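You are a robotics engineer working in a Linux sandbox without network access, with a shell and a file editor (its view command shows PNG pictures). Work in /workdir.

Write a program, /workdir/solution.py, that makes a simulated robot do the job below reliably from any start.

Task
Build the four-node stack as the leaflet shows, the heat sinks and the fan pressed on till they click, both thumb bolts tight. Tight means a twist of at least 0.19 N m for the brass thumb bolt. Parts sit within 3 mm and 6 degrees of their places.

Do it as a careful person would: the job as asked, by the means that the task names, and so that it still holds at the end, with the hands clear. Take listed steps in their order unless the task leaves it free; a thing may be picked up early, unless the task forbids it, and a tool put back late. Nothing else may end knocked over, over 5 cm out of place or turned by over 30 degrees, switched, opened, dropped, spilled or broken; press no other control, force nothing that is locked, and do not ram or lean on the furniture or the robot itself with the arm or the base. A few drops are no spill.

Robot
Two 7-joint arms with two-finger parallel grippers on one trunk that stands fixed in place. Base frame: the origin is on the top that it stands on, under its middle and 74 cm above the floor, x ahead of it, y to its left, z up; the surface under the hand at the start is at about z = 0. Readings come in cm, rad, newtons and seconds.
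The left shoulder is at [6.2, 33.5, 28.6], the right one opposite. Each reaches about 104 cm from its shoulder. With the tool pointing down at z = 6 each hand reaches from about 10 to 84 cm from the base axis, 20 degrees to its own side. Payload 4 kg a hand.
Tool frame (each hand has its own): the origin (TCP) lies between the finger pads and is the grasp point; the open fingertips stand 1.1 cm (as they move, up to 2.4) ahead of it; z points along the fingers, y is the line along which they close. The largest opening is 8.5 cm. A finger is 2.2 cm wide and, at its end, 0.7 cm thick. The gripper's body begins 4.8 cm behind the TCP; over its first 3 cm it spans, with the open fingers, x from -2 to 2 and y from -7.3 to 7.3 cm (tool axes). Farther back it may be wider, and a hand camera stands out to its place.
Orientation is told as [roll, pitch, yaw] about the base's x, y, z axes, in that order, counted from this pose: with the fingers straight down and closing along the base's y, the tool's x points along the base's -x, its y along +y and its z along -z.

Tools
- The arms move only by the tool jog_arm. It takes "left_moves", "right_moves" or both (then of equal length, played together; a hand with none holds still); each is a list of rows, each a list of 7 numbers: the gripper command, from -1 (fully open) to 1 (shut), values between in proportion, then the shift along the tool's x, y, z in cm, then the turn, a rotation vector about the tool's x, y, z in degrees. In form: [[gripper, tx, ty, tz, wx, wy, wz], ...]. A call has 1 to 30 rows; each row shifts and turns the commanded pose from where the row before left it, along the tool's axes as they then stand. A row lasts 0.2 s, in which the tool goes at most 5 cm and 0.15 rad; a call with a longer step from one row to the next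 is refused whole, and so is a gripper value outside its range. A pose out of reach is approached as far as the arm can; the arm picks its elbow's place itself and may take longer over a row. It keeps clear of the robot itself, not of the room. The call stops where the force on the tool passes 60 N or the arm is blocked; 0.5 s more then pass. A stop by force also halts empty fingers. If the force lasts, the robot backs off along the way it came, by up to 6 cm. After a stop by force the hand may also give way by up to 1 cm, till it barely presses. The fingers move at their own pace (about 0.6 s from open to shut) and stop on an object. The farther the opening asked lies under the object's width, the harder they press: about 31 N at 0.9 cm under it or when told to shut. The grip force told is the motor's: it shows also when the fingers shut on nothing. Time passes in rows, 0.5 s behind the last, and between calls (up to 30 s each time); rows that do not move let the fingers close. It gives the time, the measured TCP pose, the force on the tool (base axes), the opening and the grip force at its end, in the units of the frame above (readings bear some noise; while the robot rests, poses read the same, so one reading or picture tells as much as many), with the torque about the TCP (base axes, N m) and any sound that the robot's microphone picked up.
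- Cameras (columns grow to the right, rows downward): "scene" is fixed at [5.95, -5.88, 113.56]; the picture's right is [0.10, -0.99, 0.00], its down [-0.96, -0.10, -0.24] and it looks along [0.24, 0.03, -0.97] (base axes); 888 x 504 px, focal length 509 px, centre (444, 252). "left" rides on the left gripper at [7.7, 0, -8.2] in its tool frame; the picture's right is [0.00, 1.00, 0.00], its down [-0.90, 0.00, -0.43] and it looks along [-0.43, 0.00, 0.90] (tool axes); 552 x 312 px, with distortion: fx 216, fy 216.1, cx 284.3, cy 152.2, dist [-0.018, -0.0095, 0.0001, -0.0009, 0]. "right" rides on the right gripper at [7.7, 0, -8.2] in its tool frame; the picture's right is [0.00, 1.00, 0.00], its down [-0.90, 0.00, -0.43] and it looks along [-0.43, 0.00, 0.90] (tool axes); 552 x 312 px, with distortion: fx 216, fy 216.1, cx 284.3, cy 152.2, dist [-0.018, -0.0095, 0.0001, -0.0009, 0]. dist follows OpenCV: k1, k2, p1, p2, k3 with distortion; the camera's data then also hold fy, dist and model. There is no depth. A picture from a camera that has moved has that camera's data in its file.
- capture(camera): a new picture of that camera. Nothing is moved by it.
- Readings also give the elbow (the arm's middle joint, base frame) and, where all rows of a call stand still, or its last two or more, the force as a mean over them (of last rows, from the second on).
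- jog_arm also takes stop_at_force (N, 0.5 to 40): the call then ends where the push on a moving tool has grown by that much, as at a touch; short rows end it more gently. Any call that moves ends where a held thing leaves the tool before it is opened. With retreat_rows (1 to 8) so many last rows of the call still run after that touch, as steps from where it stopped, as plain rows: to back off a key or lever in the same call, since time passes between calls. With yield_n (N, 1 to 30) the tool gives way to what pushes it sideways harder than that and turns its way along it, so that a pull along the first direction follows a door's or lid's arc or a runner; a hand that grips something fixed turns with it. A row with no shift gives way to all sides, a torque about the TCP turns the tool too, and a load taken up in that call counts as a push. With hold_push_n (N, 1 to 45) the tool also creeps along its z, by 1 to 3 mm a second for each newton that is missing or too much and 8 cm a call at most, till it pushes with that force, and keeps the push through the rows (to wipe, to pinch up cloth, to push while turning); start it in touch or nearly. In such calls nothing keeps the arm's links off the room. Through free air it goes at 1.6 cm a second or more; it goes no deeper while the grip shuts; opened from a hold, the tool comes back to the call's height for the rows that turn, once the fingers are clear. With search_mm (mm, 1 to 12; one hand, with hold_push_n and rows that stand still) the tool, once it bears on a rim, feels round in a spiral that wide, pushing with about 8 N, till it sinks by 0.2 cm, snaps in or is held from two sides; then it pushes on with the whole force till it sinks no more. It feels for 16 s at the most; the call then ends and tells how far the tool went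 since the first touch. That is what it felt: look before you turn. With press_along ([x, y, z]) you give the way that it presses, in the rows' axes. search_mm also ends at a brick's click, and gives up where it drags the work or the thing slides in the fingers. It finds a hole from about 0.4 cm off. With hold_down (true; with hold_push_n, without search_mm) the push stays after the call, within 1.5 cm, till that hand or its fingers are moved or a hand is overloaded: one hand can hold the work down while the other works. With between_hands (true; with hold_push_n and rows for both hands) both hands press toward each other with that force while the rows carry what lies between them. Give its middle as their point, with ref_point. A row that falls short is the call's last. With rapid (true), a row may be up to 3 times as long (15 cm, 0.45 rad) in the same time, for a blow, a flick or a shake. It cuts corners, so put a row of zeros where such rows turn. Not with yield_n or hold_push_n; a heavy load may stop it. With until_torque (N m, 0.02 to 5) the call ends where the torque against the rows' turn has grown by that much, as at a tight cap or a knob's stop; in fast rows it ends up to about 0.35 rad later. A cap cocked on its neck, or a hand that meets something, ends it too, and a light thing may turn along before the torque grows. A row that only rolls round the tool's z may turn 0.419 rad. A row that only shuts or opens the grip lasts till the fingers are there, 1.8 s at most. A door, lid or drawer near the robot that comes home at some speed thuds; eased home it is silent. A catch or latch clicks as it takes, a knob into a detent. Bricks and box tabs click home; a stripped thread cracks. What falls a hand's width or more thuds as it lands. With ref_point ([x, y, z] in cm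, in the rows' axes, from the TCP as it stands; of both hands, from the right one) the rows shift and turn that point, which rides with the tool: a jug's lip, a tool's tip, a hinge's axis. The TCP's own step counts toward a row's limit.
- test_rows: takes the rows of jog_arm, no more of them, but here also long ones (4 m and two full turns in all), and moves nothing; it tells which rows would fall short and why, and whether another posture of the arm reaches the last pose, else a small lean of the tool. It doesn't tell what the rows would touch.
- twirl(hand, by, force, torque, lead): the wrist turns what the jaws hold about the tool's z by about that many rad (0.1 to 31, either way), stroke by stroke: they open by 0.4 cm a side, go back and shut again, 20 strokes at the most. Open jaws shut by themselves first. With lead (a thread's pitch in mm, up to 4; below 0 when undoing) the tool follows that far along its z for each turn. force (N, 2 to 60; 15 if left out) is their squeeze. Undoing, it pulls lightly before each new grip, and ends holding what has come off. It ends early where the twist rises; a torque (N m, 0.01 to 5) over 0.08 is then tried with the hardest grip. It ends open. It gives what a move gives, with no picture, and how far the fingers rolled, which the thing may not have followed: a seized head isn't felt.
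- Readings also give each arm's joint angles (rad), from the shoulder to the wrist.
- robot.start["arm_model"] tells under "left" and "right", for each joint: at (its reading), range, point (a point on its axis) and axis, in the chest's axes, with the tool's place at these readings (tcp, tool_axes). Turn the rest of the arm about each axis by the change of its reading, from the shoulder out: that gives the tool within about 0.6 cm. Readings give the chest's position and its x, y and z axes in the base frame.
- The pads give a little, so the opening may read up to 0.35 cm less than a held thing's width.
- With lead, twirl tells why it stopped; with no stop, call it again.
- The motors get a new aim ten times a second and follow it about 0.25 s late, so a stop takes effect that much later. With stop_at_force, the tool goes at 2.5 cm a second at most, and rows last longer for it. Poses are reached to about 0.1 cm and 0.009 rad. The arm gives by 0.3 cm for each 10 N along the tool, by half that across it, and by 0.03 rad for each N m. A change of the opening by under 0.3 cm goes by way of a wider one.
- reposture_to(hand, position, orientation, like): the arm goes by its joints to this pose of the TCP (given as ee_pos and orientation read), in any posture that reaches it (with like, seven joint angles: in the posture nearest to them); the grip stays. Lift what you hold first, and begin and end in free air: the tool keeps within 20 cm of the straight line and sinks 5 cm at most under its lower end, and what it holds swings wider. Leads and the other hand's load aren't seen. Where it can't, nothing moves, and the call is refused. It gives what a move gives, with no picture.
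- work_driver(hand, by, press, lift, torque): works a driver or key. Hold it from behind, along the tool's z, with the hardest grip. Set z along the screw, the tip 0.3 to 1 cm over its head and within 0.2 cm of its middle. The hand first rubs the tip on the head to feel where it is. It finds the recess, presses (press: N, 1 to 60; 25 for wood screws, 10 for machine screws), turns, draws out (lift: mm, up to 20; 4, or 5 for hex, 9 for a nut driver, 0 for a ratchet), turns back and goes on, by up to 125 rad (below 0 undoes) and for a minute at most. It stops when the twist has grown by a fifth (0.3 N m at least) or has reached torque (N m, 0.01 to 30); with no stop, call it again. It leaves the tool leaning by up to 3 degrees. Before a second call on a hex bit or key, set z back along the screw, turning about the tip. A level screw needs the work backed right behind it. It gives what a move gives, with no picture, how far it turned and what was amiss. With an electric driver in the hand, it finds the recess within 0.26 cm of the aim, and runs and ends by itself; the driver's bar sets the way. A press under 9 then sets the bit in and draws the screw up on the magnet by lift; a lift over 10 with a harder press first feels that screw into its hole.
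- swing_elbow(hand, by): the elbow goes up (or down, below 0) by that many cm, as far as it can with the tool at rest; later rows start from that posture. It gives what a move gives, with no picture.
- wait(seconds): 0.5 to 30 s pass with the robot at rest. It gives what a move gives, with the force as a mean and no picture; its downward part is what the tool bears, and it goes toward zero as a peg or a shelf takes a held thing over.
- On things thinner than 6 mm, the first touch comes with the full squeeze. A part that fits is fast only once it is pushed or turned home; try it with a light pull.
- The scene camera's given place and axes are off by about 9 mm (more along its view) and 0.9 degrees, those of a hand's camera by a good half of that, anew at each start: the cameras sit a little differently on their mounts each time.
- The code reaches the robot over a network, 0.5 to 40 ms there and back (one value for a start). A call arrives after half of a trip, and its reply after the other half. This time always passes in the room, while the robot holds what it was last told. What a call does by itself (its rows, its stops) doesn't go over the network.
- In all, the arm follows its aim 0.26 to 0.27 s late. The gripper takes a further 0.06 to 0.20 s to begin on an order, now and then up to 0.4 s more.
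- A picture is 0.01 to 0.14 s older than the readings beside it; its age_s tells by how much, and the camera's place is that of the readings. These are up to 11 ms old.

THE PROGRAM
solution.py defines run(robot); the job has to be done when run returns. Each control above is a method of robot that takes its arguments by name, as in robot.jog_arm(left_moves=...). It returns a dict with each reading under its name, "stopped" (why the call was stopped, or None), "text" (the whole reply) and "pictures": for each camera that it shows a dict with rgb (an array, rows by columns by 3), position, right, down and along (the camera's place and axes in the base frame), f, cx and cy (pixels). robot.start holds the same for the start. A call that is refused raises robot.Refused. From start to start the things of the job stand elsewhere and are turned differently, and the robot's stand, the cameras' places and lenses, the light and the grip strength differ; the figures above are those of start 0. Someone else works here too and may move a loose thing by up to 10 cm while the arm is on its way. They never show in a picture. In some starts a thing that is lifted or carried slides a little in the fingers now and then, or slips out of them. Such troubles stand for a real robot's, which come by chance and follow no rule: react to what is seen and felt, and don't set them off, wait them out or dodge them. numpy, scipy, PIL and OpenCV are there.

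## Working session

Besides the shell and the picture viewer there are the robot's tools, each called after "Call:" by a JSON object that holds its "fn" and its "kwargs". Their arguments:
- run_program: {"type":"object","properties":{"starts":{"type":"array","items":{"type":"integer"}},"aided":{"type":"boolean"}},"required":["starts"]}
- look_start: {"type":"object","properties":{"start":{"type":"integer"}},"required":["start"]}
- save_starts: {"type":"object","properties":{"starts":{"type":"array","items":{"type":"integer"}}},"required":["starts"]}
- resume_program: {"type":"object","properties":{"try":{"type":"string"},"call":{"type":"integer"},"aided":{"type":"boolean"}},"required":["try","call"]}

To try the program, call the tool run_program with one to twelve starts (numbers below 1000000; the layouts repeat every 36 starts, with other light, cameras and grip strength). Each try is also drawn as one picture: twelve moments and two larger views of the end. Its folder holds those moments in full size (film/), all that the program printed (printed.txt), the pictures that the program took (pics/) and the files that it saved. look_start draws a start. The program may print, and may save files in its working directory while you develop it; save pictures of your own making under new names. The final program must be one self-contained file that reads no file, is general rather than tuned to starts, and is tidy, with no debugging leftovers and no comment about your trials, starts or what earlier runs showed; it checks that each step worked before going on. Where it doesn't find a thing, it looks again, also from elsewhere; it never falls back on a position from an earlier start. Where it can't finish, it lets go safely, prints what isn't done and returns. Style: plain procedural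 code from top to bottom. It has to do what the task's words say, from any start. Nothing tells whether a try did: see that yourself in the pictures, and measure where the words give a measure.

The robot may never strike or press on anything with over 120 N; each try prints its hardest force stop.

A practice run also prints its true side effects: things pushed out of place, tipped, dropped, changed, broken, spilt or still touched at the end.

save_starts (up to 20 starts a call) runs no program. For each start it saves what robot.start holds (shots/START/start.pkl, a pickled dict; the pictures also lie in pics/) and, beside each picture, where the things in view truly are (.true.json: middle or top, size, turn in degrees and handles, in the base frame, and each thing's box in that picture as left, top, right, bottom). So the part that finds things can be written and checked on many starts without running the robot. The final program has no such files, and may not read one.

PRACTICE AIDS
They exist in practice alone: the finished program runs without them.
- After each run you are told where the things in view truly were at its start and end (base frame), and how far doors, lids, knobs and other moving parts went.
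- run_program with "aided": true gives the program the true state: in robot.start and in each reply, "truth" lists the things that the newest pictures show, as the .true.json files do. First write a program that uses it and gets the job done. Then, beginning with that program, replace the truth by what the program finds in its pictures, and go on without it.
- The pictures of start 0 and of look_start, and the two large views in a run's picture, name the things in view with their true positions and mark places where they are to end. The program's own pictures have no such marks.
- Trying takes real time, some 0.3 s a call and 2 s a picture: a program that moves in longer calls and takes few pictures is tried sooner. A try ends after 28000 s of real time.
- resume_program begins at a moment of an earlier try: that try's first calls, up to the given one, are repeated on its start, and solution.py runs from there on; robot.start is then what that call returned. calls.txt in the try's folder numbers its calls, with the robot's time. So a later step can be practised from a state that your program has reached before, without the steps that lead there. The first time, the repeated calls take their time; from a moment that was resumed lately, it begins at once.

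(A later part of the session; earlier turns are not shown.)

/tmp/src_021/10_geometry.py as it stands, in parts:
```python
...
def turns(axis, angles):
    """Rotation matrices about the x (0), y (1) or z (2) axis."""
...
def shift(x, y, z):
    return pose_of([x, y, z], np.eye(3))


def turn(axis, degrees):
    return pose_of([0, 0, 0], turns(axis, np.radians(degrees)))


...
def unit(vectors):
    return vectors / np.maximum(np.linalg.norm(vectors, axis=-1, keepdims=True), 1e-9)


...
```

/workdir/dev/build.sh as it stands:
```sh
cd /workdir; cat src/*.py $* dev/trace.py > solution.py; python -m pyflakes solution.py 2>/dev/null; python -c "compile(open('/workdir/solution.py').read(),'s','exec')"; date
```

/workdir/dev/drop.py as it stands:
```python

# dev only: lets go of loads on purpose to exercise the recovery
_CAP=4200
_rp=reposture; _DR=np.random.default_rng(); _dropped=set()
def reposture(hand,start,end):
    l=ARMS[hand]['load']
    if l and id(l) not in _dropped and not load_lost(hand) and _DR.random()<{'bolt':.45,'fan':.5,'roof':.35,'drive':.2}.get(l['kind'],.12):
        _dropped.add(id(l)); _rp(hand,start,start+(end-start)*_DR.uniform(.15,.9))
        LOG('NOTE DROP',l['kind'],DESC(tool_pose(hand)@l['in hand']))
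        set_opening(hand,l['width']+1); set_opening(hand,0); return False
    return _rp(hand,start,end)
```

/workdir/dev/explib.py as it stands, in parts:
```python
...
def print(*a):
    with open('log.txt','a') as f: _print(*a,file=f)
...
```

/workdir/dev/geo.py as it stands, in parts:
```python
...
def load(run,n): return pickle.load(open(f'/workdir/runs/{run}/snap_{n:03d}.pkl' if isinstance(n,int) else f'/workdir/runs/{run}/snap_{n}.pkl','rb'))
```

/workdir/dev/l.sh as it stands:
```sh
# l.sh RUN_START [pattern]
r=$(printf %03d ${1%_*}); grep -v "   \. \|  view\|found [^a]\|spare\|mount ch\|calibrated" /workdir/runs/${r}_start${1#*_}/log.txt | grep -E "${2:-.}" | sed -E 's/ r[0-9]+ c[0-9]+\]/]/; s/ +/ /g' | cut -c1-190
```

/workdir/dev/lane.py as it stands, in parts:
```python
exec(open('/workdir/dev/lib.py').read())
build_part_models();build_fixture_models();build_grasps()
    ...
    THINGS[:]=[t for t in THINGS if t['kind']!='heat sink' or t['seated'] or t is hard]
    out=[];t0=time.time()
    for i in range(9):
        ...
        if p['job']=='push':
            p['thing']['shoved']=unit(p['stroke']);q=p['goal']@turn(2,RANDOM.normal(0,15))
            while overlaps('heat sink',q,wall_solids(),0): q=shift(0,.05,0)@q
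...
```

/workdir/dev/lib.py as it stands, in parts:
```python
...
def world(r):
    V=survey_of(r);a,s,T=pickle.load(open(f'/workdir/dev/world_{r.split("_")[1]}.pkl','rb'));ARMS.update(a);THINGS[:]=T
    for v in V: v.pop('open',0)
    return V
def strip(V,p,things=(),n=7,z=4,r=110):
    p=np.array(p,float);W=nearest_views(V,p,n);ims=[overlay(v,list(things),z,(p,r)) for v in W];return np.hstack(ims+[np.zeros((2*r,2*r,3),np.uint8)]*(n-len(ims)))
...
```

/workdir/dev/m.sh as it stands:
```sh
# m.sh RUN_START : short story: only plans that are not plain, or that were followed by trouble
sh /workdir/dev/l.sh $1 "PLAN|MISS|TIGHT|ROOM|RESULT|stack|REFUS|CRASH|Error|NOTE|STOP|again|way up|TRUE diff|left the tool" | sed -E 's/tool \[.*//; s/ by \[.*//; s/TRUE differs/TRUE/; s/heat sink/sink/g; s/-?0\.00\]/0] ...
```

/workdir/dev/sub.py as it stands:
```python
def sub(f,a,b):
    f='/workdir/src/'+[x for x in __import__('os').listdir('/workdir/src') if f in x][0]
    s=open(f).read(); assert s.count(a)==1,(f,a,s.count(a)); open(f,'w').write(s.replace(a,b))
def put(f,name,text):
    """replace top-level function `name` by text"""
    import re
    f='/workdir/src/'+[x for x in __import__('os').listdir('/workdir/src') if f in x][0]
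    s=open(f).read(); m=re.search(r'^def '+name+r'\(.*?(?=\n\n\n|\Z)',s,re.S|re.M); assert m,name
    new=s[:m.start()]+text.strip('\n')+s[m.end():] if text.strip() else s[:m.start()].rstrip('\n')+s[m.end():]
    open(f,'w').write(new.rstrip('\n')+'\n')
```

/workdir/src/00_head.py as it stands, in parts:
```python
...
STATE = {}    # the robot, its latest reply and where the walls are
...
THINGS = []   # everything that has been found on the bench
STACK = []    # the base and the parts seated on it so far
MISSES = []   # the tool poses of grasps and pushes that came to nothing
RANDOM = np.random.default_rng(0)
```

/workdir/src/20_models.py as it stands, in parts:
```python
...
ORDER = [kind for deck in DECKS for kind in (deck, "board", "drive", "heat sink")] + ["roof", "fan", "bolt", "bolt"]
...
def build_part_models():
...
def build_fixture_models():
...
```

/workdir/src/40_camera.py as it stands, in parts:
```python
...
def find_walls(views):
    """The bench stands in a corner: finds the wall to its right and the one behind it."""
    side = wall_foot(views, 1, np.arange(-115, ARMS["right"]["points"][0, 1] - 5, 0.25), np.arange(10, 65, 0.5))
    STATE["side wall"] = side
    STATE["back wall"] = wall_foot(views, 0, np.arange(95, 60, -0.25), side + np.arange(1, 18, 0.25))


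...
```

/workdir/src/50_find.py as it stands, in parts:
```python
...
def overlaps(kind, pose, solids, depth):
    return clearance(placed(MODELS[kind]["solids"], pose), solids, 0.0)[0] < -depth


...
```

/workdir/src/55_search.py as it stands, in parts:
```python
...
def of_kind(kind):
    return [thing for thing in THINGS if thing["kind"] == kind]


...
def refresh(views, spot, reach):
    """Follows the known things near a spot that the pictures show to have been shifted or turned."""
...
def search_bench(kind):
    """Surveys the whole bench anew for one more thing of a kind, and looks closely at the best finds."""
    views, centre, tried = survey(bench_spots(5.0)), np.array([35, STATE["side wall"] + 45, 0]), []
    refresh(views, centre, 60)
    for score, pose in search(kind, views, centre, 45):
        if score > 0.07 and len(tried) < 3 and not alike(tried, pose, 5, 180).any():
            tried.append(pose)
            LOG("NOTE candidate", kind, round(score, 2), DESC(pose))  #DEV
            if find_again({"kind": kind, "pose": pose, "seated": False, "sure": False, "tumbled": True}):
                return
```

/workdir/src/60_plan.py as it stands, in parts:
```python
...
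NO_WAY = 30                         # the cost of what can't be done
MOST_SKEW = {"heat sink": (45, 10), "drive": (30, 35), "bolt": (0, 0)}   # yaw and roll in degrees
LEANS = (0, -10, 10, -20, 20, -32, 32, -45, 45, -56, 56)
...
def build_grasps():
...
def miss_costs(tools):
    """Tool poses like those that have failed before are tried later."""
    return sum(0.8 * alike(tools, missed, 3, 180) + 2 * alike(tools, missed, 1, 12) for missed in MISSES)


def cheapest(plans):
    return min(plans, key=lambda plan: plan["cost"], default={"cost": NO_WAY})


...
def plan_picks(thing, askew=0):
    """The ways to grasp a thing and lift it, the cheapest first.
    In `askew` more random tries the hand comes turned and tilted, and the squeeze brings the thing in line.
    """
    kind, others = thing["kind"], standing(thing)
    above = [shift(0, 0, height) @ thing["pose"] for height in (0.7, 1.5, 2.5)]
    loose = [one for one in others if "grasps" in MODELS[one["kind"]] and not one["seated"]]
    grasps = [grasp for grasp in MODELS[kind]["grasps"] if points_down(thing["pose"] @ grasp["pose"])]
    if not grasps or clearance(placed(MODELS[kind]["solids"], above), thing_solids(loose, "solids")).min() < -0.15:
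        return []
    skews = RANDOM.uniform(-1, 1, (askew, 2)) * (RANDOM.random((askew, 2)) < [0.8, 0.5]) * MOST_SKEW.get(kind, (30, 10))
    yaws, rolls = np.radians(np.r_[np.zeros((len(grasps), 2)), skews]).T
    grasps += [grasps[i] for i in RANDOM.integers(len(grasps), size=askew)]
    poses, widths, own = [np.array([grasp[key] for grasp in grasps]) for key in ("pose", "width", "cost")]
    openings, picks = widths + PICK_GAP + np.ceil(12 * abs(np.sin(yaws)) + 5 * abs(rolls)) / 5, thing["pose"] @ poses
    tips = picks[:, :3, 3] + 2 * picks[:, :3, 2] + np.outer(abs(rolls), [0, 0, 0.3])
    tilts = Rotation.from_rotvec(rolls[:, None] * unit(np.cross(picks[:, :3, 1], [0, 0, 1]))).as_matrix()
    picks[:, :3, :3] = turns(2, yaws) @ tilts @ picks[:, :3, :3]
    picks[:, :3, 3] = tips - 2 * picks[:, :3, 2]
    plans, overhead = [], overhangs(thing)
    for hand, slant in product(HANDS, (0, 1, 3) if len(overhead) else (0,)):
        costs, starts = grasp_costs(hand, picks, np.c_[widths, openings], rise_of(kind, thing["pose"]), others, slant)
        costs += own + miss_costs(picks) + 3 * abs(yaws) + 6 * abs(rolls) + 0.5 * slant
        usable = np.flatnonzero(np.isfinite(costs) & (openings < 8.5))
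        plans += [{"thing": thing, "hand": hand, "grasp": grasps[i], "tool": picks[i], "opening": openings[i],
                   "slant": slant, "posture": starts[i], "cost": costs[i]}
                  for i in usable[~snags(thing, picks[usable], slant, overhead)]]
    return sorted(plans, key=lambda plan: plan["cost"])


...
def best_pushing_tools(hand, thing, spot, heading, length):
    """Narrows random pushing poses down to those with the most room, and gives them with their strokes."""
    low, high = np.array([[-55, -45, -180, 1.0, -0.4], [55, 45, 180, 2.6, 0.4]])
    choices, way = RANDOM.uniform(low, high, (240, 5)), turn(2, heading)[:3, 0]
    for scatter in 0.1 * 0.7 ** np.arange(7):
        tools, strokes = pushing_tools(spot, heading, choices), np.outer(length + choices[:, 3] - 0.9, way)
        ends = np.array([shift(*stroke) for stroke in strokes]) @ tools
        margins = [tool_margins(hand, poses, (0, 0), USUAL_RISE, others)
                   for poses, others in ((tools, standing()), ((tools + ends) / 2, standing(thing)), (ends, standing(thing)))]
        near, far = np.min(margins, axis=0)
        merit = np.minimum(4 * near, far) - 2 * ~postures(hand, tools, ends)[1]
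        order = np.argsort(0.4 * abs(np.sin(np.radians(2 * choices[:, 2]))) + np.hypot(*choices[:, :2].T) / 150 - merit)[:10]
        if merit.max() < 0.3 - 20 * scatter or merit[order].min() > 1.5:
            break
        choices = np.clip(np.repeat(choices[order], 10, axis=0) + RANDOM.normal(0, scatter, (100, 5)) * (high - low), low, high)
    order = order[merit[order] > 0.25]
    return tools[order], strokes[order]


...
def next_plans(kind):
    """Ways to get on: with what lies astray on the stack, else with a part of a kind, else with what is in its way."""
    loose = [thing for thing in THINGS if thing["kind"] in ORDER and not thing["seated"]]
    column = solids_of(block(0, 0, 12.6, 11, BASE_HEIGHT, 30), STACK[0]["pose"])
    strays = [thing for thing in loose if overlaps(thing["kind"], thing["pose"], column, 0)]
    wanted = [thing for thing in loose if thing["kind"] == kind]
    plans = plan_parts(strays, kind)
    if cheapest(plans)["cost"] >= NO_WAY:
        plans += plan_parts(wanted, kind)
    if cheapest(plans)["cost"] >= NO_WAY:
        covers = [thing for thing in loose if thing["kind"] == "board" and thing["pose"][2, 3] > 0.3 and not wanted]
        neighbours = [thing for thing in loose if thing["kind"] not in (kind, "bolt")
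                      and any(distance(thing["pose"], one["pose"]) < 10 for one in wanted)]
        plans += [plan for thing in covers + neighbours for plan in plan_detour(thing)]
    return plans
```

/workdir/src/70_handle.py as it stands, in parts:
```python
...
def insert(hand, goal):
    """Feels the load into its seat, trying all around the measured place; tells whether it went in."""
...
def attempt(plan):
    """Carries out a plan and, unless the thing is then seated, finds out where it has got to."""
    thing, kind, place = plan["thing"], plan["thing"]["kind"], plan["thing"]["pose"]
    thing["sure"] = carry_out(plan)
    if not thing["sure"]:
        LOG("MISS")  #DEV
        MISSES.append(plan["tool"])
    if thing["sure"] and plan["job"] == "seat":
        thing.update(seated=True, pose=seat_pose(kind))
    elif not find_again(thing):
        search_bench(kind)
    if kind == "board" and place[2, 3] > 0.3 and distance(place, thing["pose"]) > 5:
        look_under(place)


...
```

```bash
cd /workdir; grep -v BAD /tmp/stock.txt | awk '{printf "%s/%s ", $3, $4}'; echo; python - <<'E'
import pickle,glob
print(*[(lambda s:(s['side wall'],s['back wall']))(pickle.load(open(d+'/v020.pkl','rb'))['state']) for d in glob.glob('/workdir/runs/024_*')])
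E
for s in 103 77 82 95 107 74; do echo "== $s"; sh dev/m.sh 24_$s 120 | grep -v "TIGHT\|ROOM\|RESULT\|way up"; done | sed 's/np.float64//g'
```

```text
-44.25/74.75 -44.5/74.75 -89.5/69.5 -44.5/74.5 -44.25/74.75 -44.5/74.75 -49.5/74.75 -44.5/74.75 -44.5/74.5 -64.5/74.75 -74.5/74.75 -44.5/74.5 -59.5/69.75 -54.5/74.75 -89.5/69.75 -74.5/74.75 -84.5/74.75 -54.5/74.5 -64.5/74.75 -64.5/74.75 -44.5/74.75 -64.25/69.5 -64.5/74.75 -44.5/74.75 -59.5/74.5 -59.5/74.75 -49.5/74.75 -59.5/74.75 -59.5/74.5 -49.5/74.75 -44.5/75.0 -44.25/74.75 -44.5/74.75 -84.5/74.5 -64.5/74.5 -64.5/74.75 
(np.float64(-59.25), np.float64(74.75)) (np.float64(-49.5), np.float64(74.75)) (np.float64(-44.5), np.float64(74.75)) (np.float64(-44.25), np.float64(74.75)) (np.float64(-89.5), np.float64(69.75)) (np.float64(-44.5), np.float64(74.75)) (np.float64(-44.5), np.float64(74.75)) (np.float64(-74.5), np.float64(74.75)) (np.float64(-49.25), np.float64(74.5)) (np.float64(-64.5), np.float64(69.75)) (np.float64(-44.25), np.float64(74.75)) (np.float64(-64.5), np.float64(74.5))
== 103
[189] PLAN sink seat left 3.0 [13.99 -32.95 0] y8 
[194] MISS
[203]   ag sink 13 0.25 [13.98 -32.91 0.09] y6 tilt 8.0
[212]   ag sink 27 0.44 [13.96 -32.90 0.09] y5 tilt 8.0
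[212] PLAN sink detour right 5.0 [59.27 -29.04 0] y132 to [33.75 26.66 0] y-130 
[236] TRUE sink [33.9, 26.6, 0.7] 50.0 0
[242]   ag sink 13 0.42 [33.84 26.69 0] y51
[457] PLAN sink push right 13.8 [54.69 -40.57 0] y81 to [53.28 -40.05 0] y81 
[470] TRUE sink [53.5, -40.6, 0.7] 93.0 0
[478]   ag sink 13 0.39 [53.55 -40.51 0] y93
[478] PLAN sink push right 15.2 [53.55 -40.51 0] y93 to [52.05 -40.51 0] y93 
[494] TRUE sink [51.0, -40.6, 0.7] 94.0 0
[501]   ag sink 13 0.42 [51.01 -40.52 0] y94
[501] PLAN sink push left 9.0 [51.01 -40.52 0] y94 to [43.01 -40.52 0] y94 
[523] TRUE sink [42.0, -40.7, 0.7] 86.0 0
[530]   ag sink 13 0.29 [42.13 -40.65 0] y86
== 77
[59] TRUE drive [46.2, -22.5, 1.6] 0.0 0
[66]   ag drive 13 0.29 [46.26 -22.37 0.38] y1 tilt 1.2
[232] PLAN yellow deck seat right 0.6 [25.69 31.83 0] y-91 
[242] MISS
[252]   ag yellow deck 13 0.43 [25.85 24.05 0] y-52
[396] PLAN sink push right 8.4 [46.73 -41.14 0] y167 to [54.61 -39.75 0] y167 
[409] TRUE sink [55.0, -40.8, 0.7] 166.0 0
[416]   ag sink 13 0.29 [55.02 -40.72 0] y166
[433] PLAN roof seat right 0.6 [44.85 -0.29 0] y-99 
[444] MISS
[453]   ag roof 13 0.33 [45.24 0.12 0] y-99
== 82
[64] TRUE base [27.9, -28.8, 1.0] -86.0 0
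[70] NOTE moved base 0.54 [25.51 -28.76 0] y-86 [27.88 -28.81 0] y-85
[223] PLAN yellow deck seat left 0.5 [13.73 3.81 0] y-115 
[237] MISS
[246]   ag yellow deck 13 0.4 [14.74 0.71 0] y-112
[255]   ag yellow deck 27 0.4 [14.74 0.71 0] y-112
[266]   ag yellow deck 8 0.4 [14.73 0.71 0] y-112
[394] PLAN drive detour right 5.4 [33.50 -69.53 0] y168 to [38.39 -60.63 0] y157 
[409] TRUE drive [38.5, -60.6, 1.1] -23.0 0
[415]   ag drive 13 0.21 [38.39 -60.58 0] y158
== 95
[114] PLAN sink seat right 1.6 [59.83 -33.26 0] y126 
[125] MISS
[128] TRUE sink [59.4, -27.1, 0.7] 125.0 0
[138]   ag sink 13 0.35 [59.41 -27.14 0] y125
[138] PLAN sink seat right 2.5 [43.51 -40.01 0] y40 
[165] MISS
[174]   ag sink 13 0.41 [33.06 24.62 0] y104
[304] PLAN drive detour right 5.8 [62.41 -39.66 0] y24 to [33.41 23.34 0] y15 
[323] TRUE drive [33.4, 23.3, 1.1] -165.0 0
[330]   ag drive 13 0.22 [33.36 23.31 0.02] y15 tilt 4.5
[415] PLAN drive detour right 6.0 [66.33 -27.90 0] y180 to [45.68 15.52 0] y-113 
[435] TRUE drive [45.6, 15.5, 1.1] 67.0 0
[441]   ag drive 13 0.31 [45.68 15.44 -0.08] y67 tilt 3.0
[462] PLAN sink push left 8.5 [50.81 -39.78 0] y178 to [53.81 -39.78 0] y178 
[476] TRUE sink [53.3, -40.2, 0.7] -12.0 0
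[485]   ag sink 13 0.41 [53.29 -40.15 0] y168
[485] PLAN sink push left 8.8 [53.29 -40.15 0] y168 to [54.77 -40.41 0] y168 
[502] TRUE sink [54.3, -40.3, 0.7] -12.0 0
[511]   ag sink 13 0.4 [54.22 -40.33 0] y167
[511] PLAN sink push left 8.8 [54.22 -40.33 0] y167 to [57.18 -39.81 0] y167 
[530] TRUE sink [56.4, -40.7, 0.7] -16.0 0
[538]   ag sink 13 0.35 [56.38 -40.67 0] y163
== 107
[54] PLAN blue deck seat left 0.4 [39.93 12.43 0] y-166 
[58] TRUE sink [19.5, -38.8, 0.7] 109.0 0
[71] PLAN board seat left 1.2 [38.72 -23.25 0.90] y118 tilt 10.5 
[90] TRUE board [23.3, -20.9, 8.0] 174.0 0
[93] TRUE board [26.3, -18.6, 16.4] -170.0 15
[96] TRUE board [25.6, -19.3, 4.4] 169.0 27
[96] MISS
[106]   ag board 13 0.32 [26.00 -19.35 3.64] y168 tilt 27.3
[137] PLAN drive seat left 1.6 [45.10 -30.18 0.50] y2 
[147] MISS
[152] TRUE drive [44.9, -29.5, 1.9] 0.0 90
[158]   ag drive 13 0.29 [44.92 -30.52 1.78] y-179 tilt 85.7
[207] PLAN green deck seat left 1.5 [18.47 -2.49 0] y29 
[219] MISS
[228]   ag green deck 13 0.47 [18.45 -2.43 0] y29
[228] PLAN green deck seat left 2.8 [18.45 -2.43 0] y29 
[243] MISS
[255]   ag green deck 13 0.45 [22.92 -20.71 4.52] y178 tilt 3.3
[331] PLAN sink detour right 4.7 [61.46 -59.18 0] y75 to [46.30 8.05 0] y155 
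[351] TRUE sink [46.2, 8.0, 0.7] -24.0 0
[357]   ag sink 13 0.44 [46.21 7.98 0] y156
[425] PLAN drive detour right 5.0 [42.46 -58.50 0] y159 to [46.48 6.69 0] y171 
[444] TRUE drive [46.5, 6.6, 1.1] -8.0 0
[450]   ag drive 13 0.17 [46.53 6.64 0] y171
[471] PLAN sink detour right 9.6 [50.84 -59.92 0] y99 to [49.80 13.59 0] y149 
[495] TRUE sink [50.1, 14.1, 0.7] 149.0 0
[501]   ag sink 13 0.44 [50.17 14.12 0] y149
[539] PLAN board detour right 8.7 [21.77 -35.84 1.85] y84 tilt 23.2 to [38.31 -4.00 0] y-84 
[559] TRUE board [38.6, -4.4, 0.8] -90.0 0
[565]   ag board 13 0.27 [38.65 -4.40 0] y-90
[568] TRUE sink [19.6, -38.9, 0.7] 108.0 0
[594] PLAN drive detour left 7.8 [44.92 -30.52 1.78] y-179 tilt 85.7 to [45.92 0.87 0] y176 
[611] TRUE drive [45.9, 0.8, 1.1] -3.0 0
[617]   ag drive 13 0.26 [45.89 0.86 0] y176
[644] PLAN sink look right 3.6 [19.62 -38.91 0] y108 
[656]   ag sink 13 0.43 [19.65 -38.89 0] y108
== 74
[53] PLAN blue deck seat left 1.2 [34.49 -12.25 0] y-89 
[57] TRUE sink [41.0, -79.0, 0.7] -146.0 0
[204] PLAN sink seat right 3.2 [4.96 -67.77 0] y-0 
[213] MISS
[222]   ag sink 13 0.3 [11.72 -68.46 0.08] y3 tilt 6.6
[299] PLAN drive detour right 6.4 [64.66 -76.49 0] y56 to [10.17 -68.25 0] y98 
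[318] TRUE drive [10.1, -68.3, 1.1] -82.0 0
[324]   ag drive 13 0.21 [10.19 -68.33 0.07] y98 tilt 0.2
[345] PLAN sink look right 2.3 [40.97 -79.03 0] y33 
[354]   ag sink 13 0.35 [41.01 -79.00 0] y33
[414] PLAN drive detour right 6.3 [36.42 -87.22 0] y176 to [38.40 -29.79 0] y17 
[430] TRUE drive [38.4, -29.8, 1.1] -163.0 0
[436]   ag drive 13 0.23 [38.46 -29.82 0] y17
```

```bash
cd /workdir; python - <<'E'
import sys; sys.path.insert(0,'dev')
from sub import *
sub('40_','''    STATE["side wall"] = side
''','''    STATE["side wall"] = side - 0.4   # the bench's colour ends a little short of the wall
''')
sub('60_','''MOST_SKEW = {"heat sink": (45, 10), "drive": (30, 35), "bolt": (0, 0)}   # yaw and roll in degrees''',
'''MOST_SKEW = {"heat sink": (45, 10, 0.8), "drive": (30, 35, 0), "bolt": (0, 0, 0)}   # yaw, roll (degrees) and slide''')
sub('60_','''    skews = RANDOM.uniform(-1, 1, (askew, 2)) * (RANDOM.random((askew, 2)) < [0.8, 0.5]) * MOST_SKEW.get(kind, (30, 10))
    yaws, rolls = np.radians(np.r_[np.zeros((len(grasps), 2)), skews]).T
''','''    skews = RANDOM.uniform(-1, 1, (askew, 3)) * (RANDOM.random((askew, 3)) < [0.8, 0.5, 0.5])
    skews = np.r_[np.zeros((len(grasps), 3)), skews * MOST_SKEW.get(kind, (30, 10, 0))]
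    yaws, rolls, slides = *np.radians(skews[:, :2]).T, skews[:, 2]
''')
sub('60_','''    tips = picks[:, :3, 3] + 2 * picks[:, :3, 2] + np.outer(abs(rolls), [0, 0, 0.3])
    tilts = Rotation.from_rotvec(rolls[:, None] * unit(np.cross(picks[:, :3, 1], [0, 0, 1]))).as_matrix()
    picks[:, :3, :3] = turns(2, yaws) @ tilts @ picks[:, :3, :3]
''','''    level = unit(np.cross(picks[:, :3, 1], [0, 0, 1]))
    tips = picks[:, :3, 3] + 2 * picks[:, :3, 2] + np.outer(abs(rolls), [0, 0, 0.3]) + slides[:, None] * level
    picks[:, :3, :3] = turns(2, yaws) @ Rotation.from_rotvec(rolls[:, None] * level).as_matrix() @ picks[:, :3, :3]
''')
sub('60_','costs += own + miss_costs(picks) + 3 * abs(yaws) + 6 * abs(rolls) + 0.5 * slant','costs += own + miss_costs(picks) + 3 * abs(yaws) + 6 * abs(rolls) + (2 + 6 * abs(yaws)) * abs(slides) + slant / 2')
sub('55_','''    refresh(views, centre, 60)
''','''    refresh(views, centre, 60)
    if sum(thing["seated"] or not thing["tumbled"] for thing in of_kind(kind)) >= max(ORDER.count(kind), 1):
        return
''')
sub('55_','Surveys the whole bench anew for one more thing of a kind, and looks closely at the best finds.','Surveys the whole bench anew and, if a thing of a kind may be missing, looks closely at the best finds.')
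sub('60_','''    strays = [thing for thing in loose if overlaps(thing["kind"], thing["pose"], column, 0)]
''','''    strays = [thing for thing in loose if overlaps(thing["kind"], thing["pose"], column, 0) and thing.get("misses", 0) < 4]
''')
sub('70_','''        MISSES.append(plan["tool"])
    if thing["sure"] and''','''        MISSES.append(plan["tool"])
        thing["misses"] = thing.get("misses", 0) + 1
    if thing["sure"] and''')
s=open('dev/lib.py').read()
s=s.replace("    for v in V: v.pop('open',0)\n","    for v in V: v.pop('open',0)\n    STATE['side wall']-=0.4*(STATE['side wall']%.25==0)\n");open('dev/lib.py','w').write(s)
s=open('dev/lane.py').read()
s=s.replace("q=p['goal']@turn","q=shift(0,-.12*p['length'],0)@p['goal']@turn");open('dev/lane.py','w').write(s)
E
cat > /tmp/a.py <<'E'
exec(open('/workdir/dev/lib.py').read())
build_part_models();build_fixture_models();build_grasps()
world('19_21');print(STATE['side wall'])
for t in THINGS: t['seated']=False
STACK[:]=of_kind('base');STACK[0]['seated']=True
hard=min(of_kind('heat sink'),key=lambda t:np.linalg.norm(t['pose'][:2,3]-(39,-62)))
THINGS[:]=[t for t in THINGS if t['kind'] not in ORDER[:16] or t is hard];p0=hard['pose']
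for yaw in (0,15,30,45,60,75,90,150,165):
    y=-64.97+1.4*abs(np.sin(np.radians(yaw)))+1.1*abs(np.cos(np.radians(yaw)));o=[]
    for x in (10,18,25,32,36,38,40,42,44,46,52,60,66):
        hard['pose']=shift(x,y,0)@turn(2,yaw);o.append(round(cheapest(plan_picks(hard,4000))['cost']))
    print(yaw,o)
E
export OMP_NUM_THREADS=1 OPENBLAS_NUM_THREADS=1; (python dev/lane.py 19_21 39,-62 6; python /tmp/a.py) > /tmp/l1.txt 2>&1 & python dev/lane.py 20_31 54,-40 5; wait; cat /tmp/l1.txt; sh dev/build.sh
```

```text
20_31 0 52 pushR13[-1.  0.] pushL11[-11.   4.] seatR2
20_31 1 44 pushL14[ 1. -0.] pushL10[ 1. -0.] detourR7 seatR1
20_31 2 48 pushL14[2. 0.] pushL15[2. 0.] detourR7 seatR1
20_31 3 51 pushR14[-1.  1.] pushR11[-1.  0.] detourL10 seatR1
20_31 4 80 pushL14[2. 0.] pushL12[1. 1.] pushR12[1. 1.] detourR6 seatR1
19_21 0 10 pushR12[-3.  1.] detourR9 seatL1
19_21 1 18 pushR15[-1.  0.] pushR13[-3.  0.] detourR9 seatL1
19_21 2 9 pushR14[-3.  1.] detourR8 seatL1
19_21 3 9 pushR14[-1.  1.] detourR10 seatL1
19_21 4 17 pushR14[-1.  1.] detourR12 seatL1
19_21 5 8 pushR13[-3.  1.] detourR8 seatL1
-64.65
0 [30, 30, 5, 4, 30, 30, 30, 30, 30, 30, 4, 4, 30]
15 [30, 30, 30, 5, 30, 30, 30, 30, 30, 30, 4, 4, 30]
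30 [30, 30, 30, 5, 7, 30, 30, 30, 30, 30, 5, 4, 30]
45 [30, 30, 7, 6, 30, 30, 30, 30, 30, 9, 5, 5, 30]
60 [30, 7, 7, 7, 11, 30, 30, 30, 30, 8, 5, 8, 30]
75 [30, 30, 6, 8, 30, 30, 30, 30, 7, 5, 4, 6, 30]
90 [30, 30, 5, 5, 30, 30, 30, 30, 30, 6, 4, 4, 30]
150 [30, 30, 30, 4, 30, 30, 30, 30, 30, 5, 5, 4, 30]
165 [30, 6, 6, 30, 30, 30, 30, 30, 30, 6, 5, 5, 30]
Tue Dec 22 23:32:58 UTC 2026
```

```bash
cd /workdir; ls dev | grep -v world_ | tr '\n' ' '; cat dev/resume.py 2>/dev/null | head -30; sed -i 's/    out=\[\];t0=time.time()/    out=[];t0=time.time()\n    if len(sys.argv)>4: hard["pose"]=eval(sys.argv[4])[seed];out=[desc(hard["pose"])]/' dev/lane.py
export OMP_NUM_THREADS=1 OPENBLAS_NUM_THREADS=1; (python dev/lane.py 19_21 39,-62 4 "[shift(x,-63.86,0) for x in (39.8,38,42,66)]") > /tmp/l1.txt 2>&1 & python dev/lane.py 19_21 39,-62 4 "[shift(x,-63.86,0) for x in (18,10,4,62)]"; wait; cat /tmp/l1.txt
```

```text
again.py again2.py all.sh ba.py build.sh c.sh drop.py drv.py drv2.py drv3.py drvset.py e1.py e2.py e3.py e4.py e5.py e6.py e7.py e8.py e9.py explib.py fake.py fitdims.py geo.py hard.py kin.py l.sh lane.py leaf.py lib.py m.sh meas.py par.sh plan.py redo.py resume.py shove.py solution_024.py stock.py sub.py summ.py summ2.py surveys.txt surveys_old.txt trace.py tumble.py 
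def restore(robot, tr, calls):
    import glob, pickle
    build_part_models(); build_fixture_models(); build_grasps()
    for f in sorted(glob.glob(f'/workdir/runs/{tr}/v*.pkl')):
        d=pickle.load(open(f,'rb'))
        if d['calls']==calls: break
    else: raise Exception('no such view')
    ARMS.update(d['arms']);THINGS[:]=d['things'];STACK[:]=d['stack'];STATE.update(d['state']);STATE.update(robot=robot)
    for a in ARMS.values():
        if a['load']: a['load']['pose']=d['view']['tool']@a['load']['in hand']
    return d['view']
19_21 0 23 [18.00 -63.86 0.00] yaw 0.0 tilt 0.0 NONE pushR14[2. 0.] pushR11[3. 0.] detourL11 seatL1
19_21 1 35 [10.00 -63.86 0.00] yaw 0.0 tilt 0.0 NONE NONE NONE NONE NONE NONE NONE NONE NONE
19_21 2 32 [4.00 -63.86 0.00] yaw 0.0 tilt 0.0 NONE NONE NONE NONE NONE NONE NONE NONE NONE
19_21 3 1 [62.00 -63.86 0.00] yaw 0.0 tilt 0.0 detourR8 seatL1
19_21 0 35 [39.80 -63.86 0.00] yaw 0.0 tilt 0.0 pushR18[2. 0.] pushR21[-1.  0.] pushR16[-1.  1.] pushR16[-1.  0.] pushR13[-3.  1.] detourR8 seatL1
19_21 1 29 [38.00 -63.86 0.00] yaw 0.0 tilt 0.0 pushR18[2. 0.] pushR16[2. 0.] pushR16[2. 0.] pushR16[2. 0.] pushR12[5. 0.] detourR8 seatL1
19_21 2 24 [42.00 -63.86 0.00] yaw 0.0 tilt 0.0 NONE NONE pushR17[-3.  0.] pushR15[-1.  0.] pushR15[-1.  0.] detourR10 seatL1
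19_21 3 29 [66.00 -63.86 0.00] yaw 0.0 tilt 0.0 NONE NONE NONE NONE NONE NONE NONE NONE NONE
```

```bash
cd /workdir; python - <<'E'
import sys; sys.path.insert(0,'dev')
from sub import *
sub('60_','[[-55, -45, -180, 1.0, -0.4], [55, 45, 180, 2.6, 0.4]]','[[-55, -45, -180, 1.0, -0.8], [55, 45, 180, 2.6, 0.8]]')
sub('60_','''        order = np.argsort(0.4 * abs(np.sin(np.radians(2 * choices[:, 2]))) + np.hypot(*choices[:, :2].T) / 150 - merit)[:10]
''','''        skew = 0.4 * abs(np.sin(np.radians(2 * choices[:, 2]))) + np.hypot(*choices[:, :2].T) / 150 + choices[:, 4] ** 2
        order = np.argsort(skew - merit - (merit > 0.3))[:10]
''')
E
export OMP_NUM_THREADS=1 OPENBLAS_NUM_THREADS=1; (python dev/lane.py 19_21 39,-62 4 "[shift(x,-63.86,0) for x in (39.8,38,42,66)]"; python dev/lane.py 20_31 54,-40 2) > /tmp/l1.txt 2>&1 & python dev/lane.py 19_21 39,-62 4 "[shift(x,-63.86,0) for x in (18,10,41,64)]"; python dev/plan.py 10_10 20_34 19_23; wait; cat /tmp/l1.txt; sh dev/build.sh dev/drop.py
```

```text
19_21 0 19 [18.00 -63.86 0.00] yaw 0.0 tilt 0.0 NONE pushR12[3. 1.] pushR11[2. 0.] detourL10 seatL1
19_21 1 50 [10.00 -63.86 0.00] yaw 0.0 tilt 0.0 NONE NONE NONE NONE NONE pushR19[1. 0.] pushR26[-3.  1.] pushR20[-1.  0.] pushR17[-8.  1.]
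19_21 2 23 [41.00 -63.86 0.00] yaw 0.0 tilt 0.0 pushR15[-1.  0.] pushR12[-3.  1.] pushR14[-5.  0.] detourR8 seatL1
19_21 3 8 [64.00 -63.86 0.00] yaw 0.0 tilt 0.0 pushR10[-8.  1.] detourR7 seatL1
10_10 39 S32.0 ROOM 10.0 [4.64 0.   0.  ] S4.7
20_34 40 S32.0 ROOM 16.4 [5.77 1.02 0.  ] S7.2
19_23 8 S4.0 *drR6g1.2r14 *heL11g1.4r4
19_21 0 22 [39.80 -63.86 0.00] yaw 0.0 tilt 0.0 pushR15[-1.  0.] pushR15[-1.  1.] detourR11 seatL1
19_21 1 5 [38.00 -63.86 0.00] yaw 0.0 tilt 0.0 pushR20[-2.  0.] detourR10 seatL1
19_21 2 17 [42.00 -63.86 0.00] yaw 0.0 tilt 0.0 pushR15[-3.  1.] pushR12[-3.  1.] detourR9 seatL1
19_21 3 33 [66.00 -63.86 0.00] yaw 0.0 tilt 0.0 NONE NONE NONE NONE NONE NONE NONE NONE NONE
20_31 0 149 pushR14[-2.  0.] pushL20[1. 1.] pushR14[1. 1.] pushR14[2. 0.] pushL10[1. 0.] seatR3
20_31 1 69 pushR13[-1.  0.] pushL12[-1.  1.] detourL10 seatR1
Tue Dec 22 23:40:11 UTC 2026
```

```bash
cd /workdir; sed -i "s/{'bolt':.45,'fan':.5,'roof':.35,'drive':.2}.get(l\['kind'\],.12)/{'bolt':.2,'fan':.2,'roof':.15,'drive':.09,'heat sink':.1}.get(l['kind'],.06)/" dev/drop.py; grep -c "'bolt':.2," dev/drop.py; sh dev/build.sh dev/drop.py
```

```text
1
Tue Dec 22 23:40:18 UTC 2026
```

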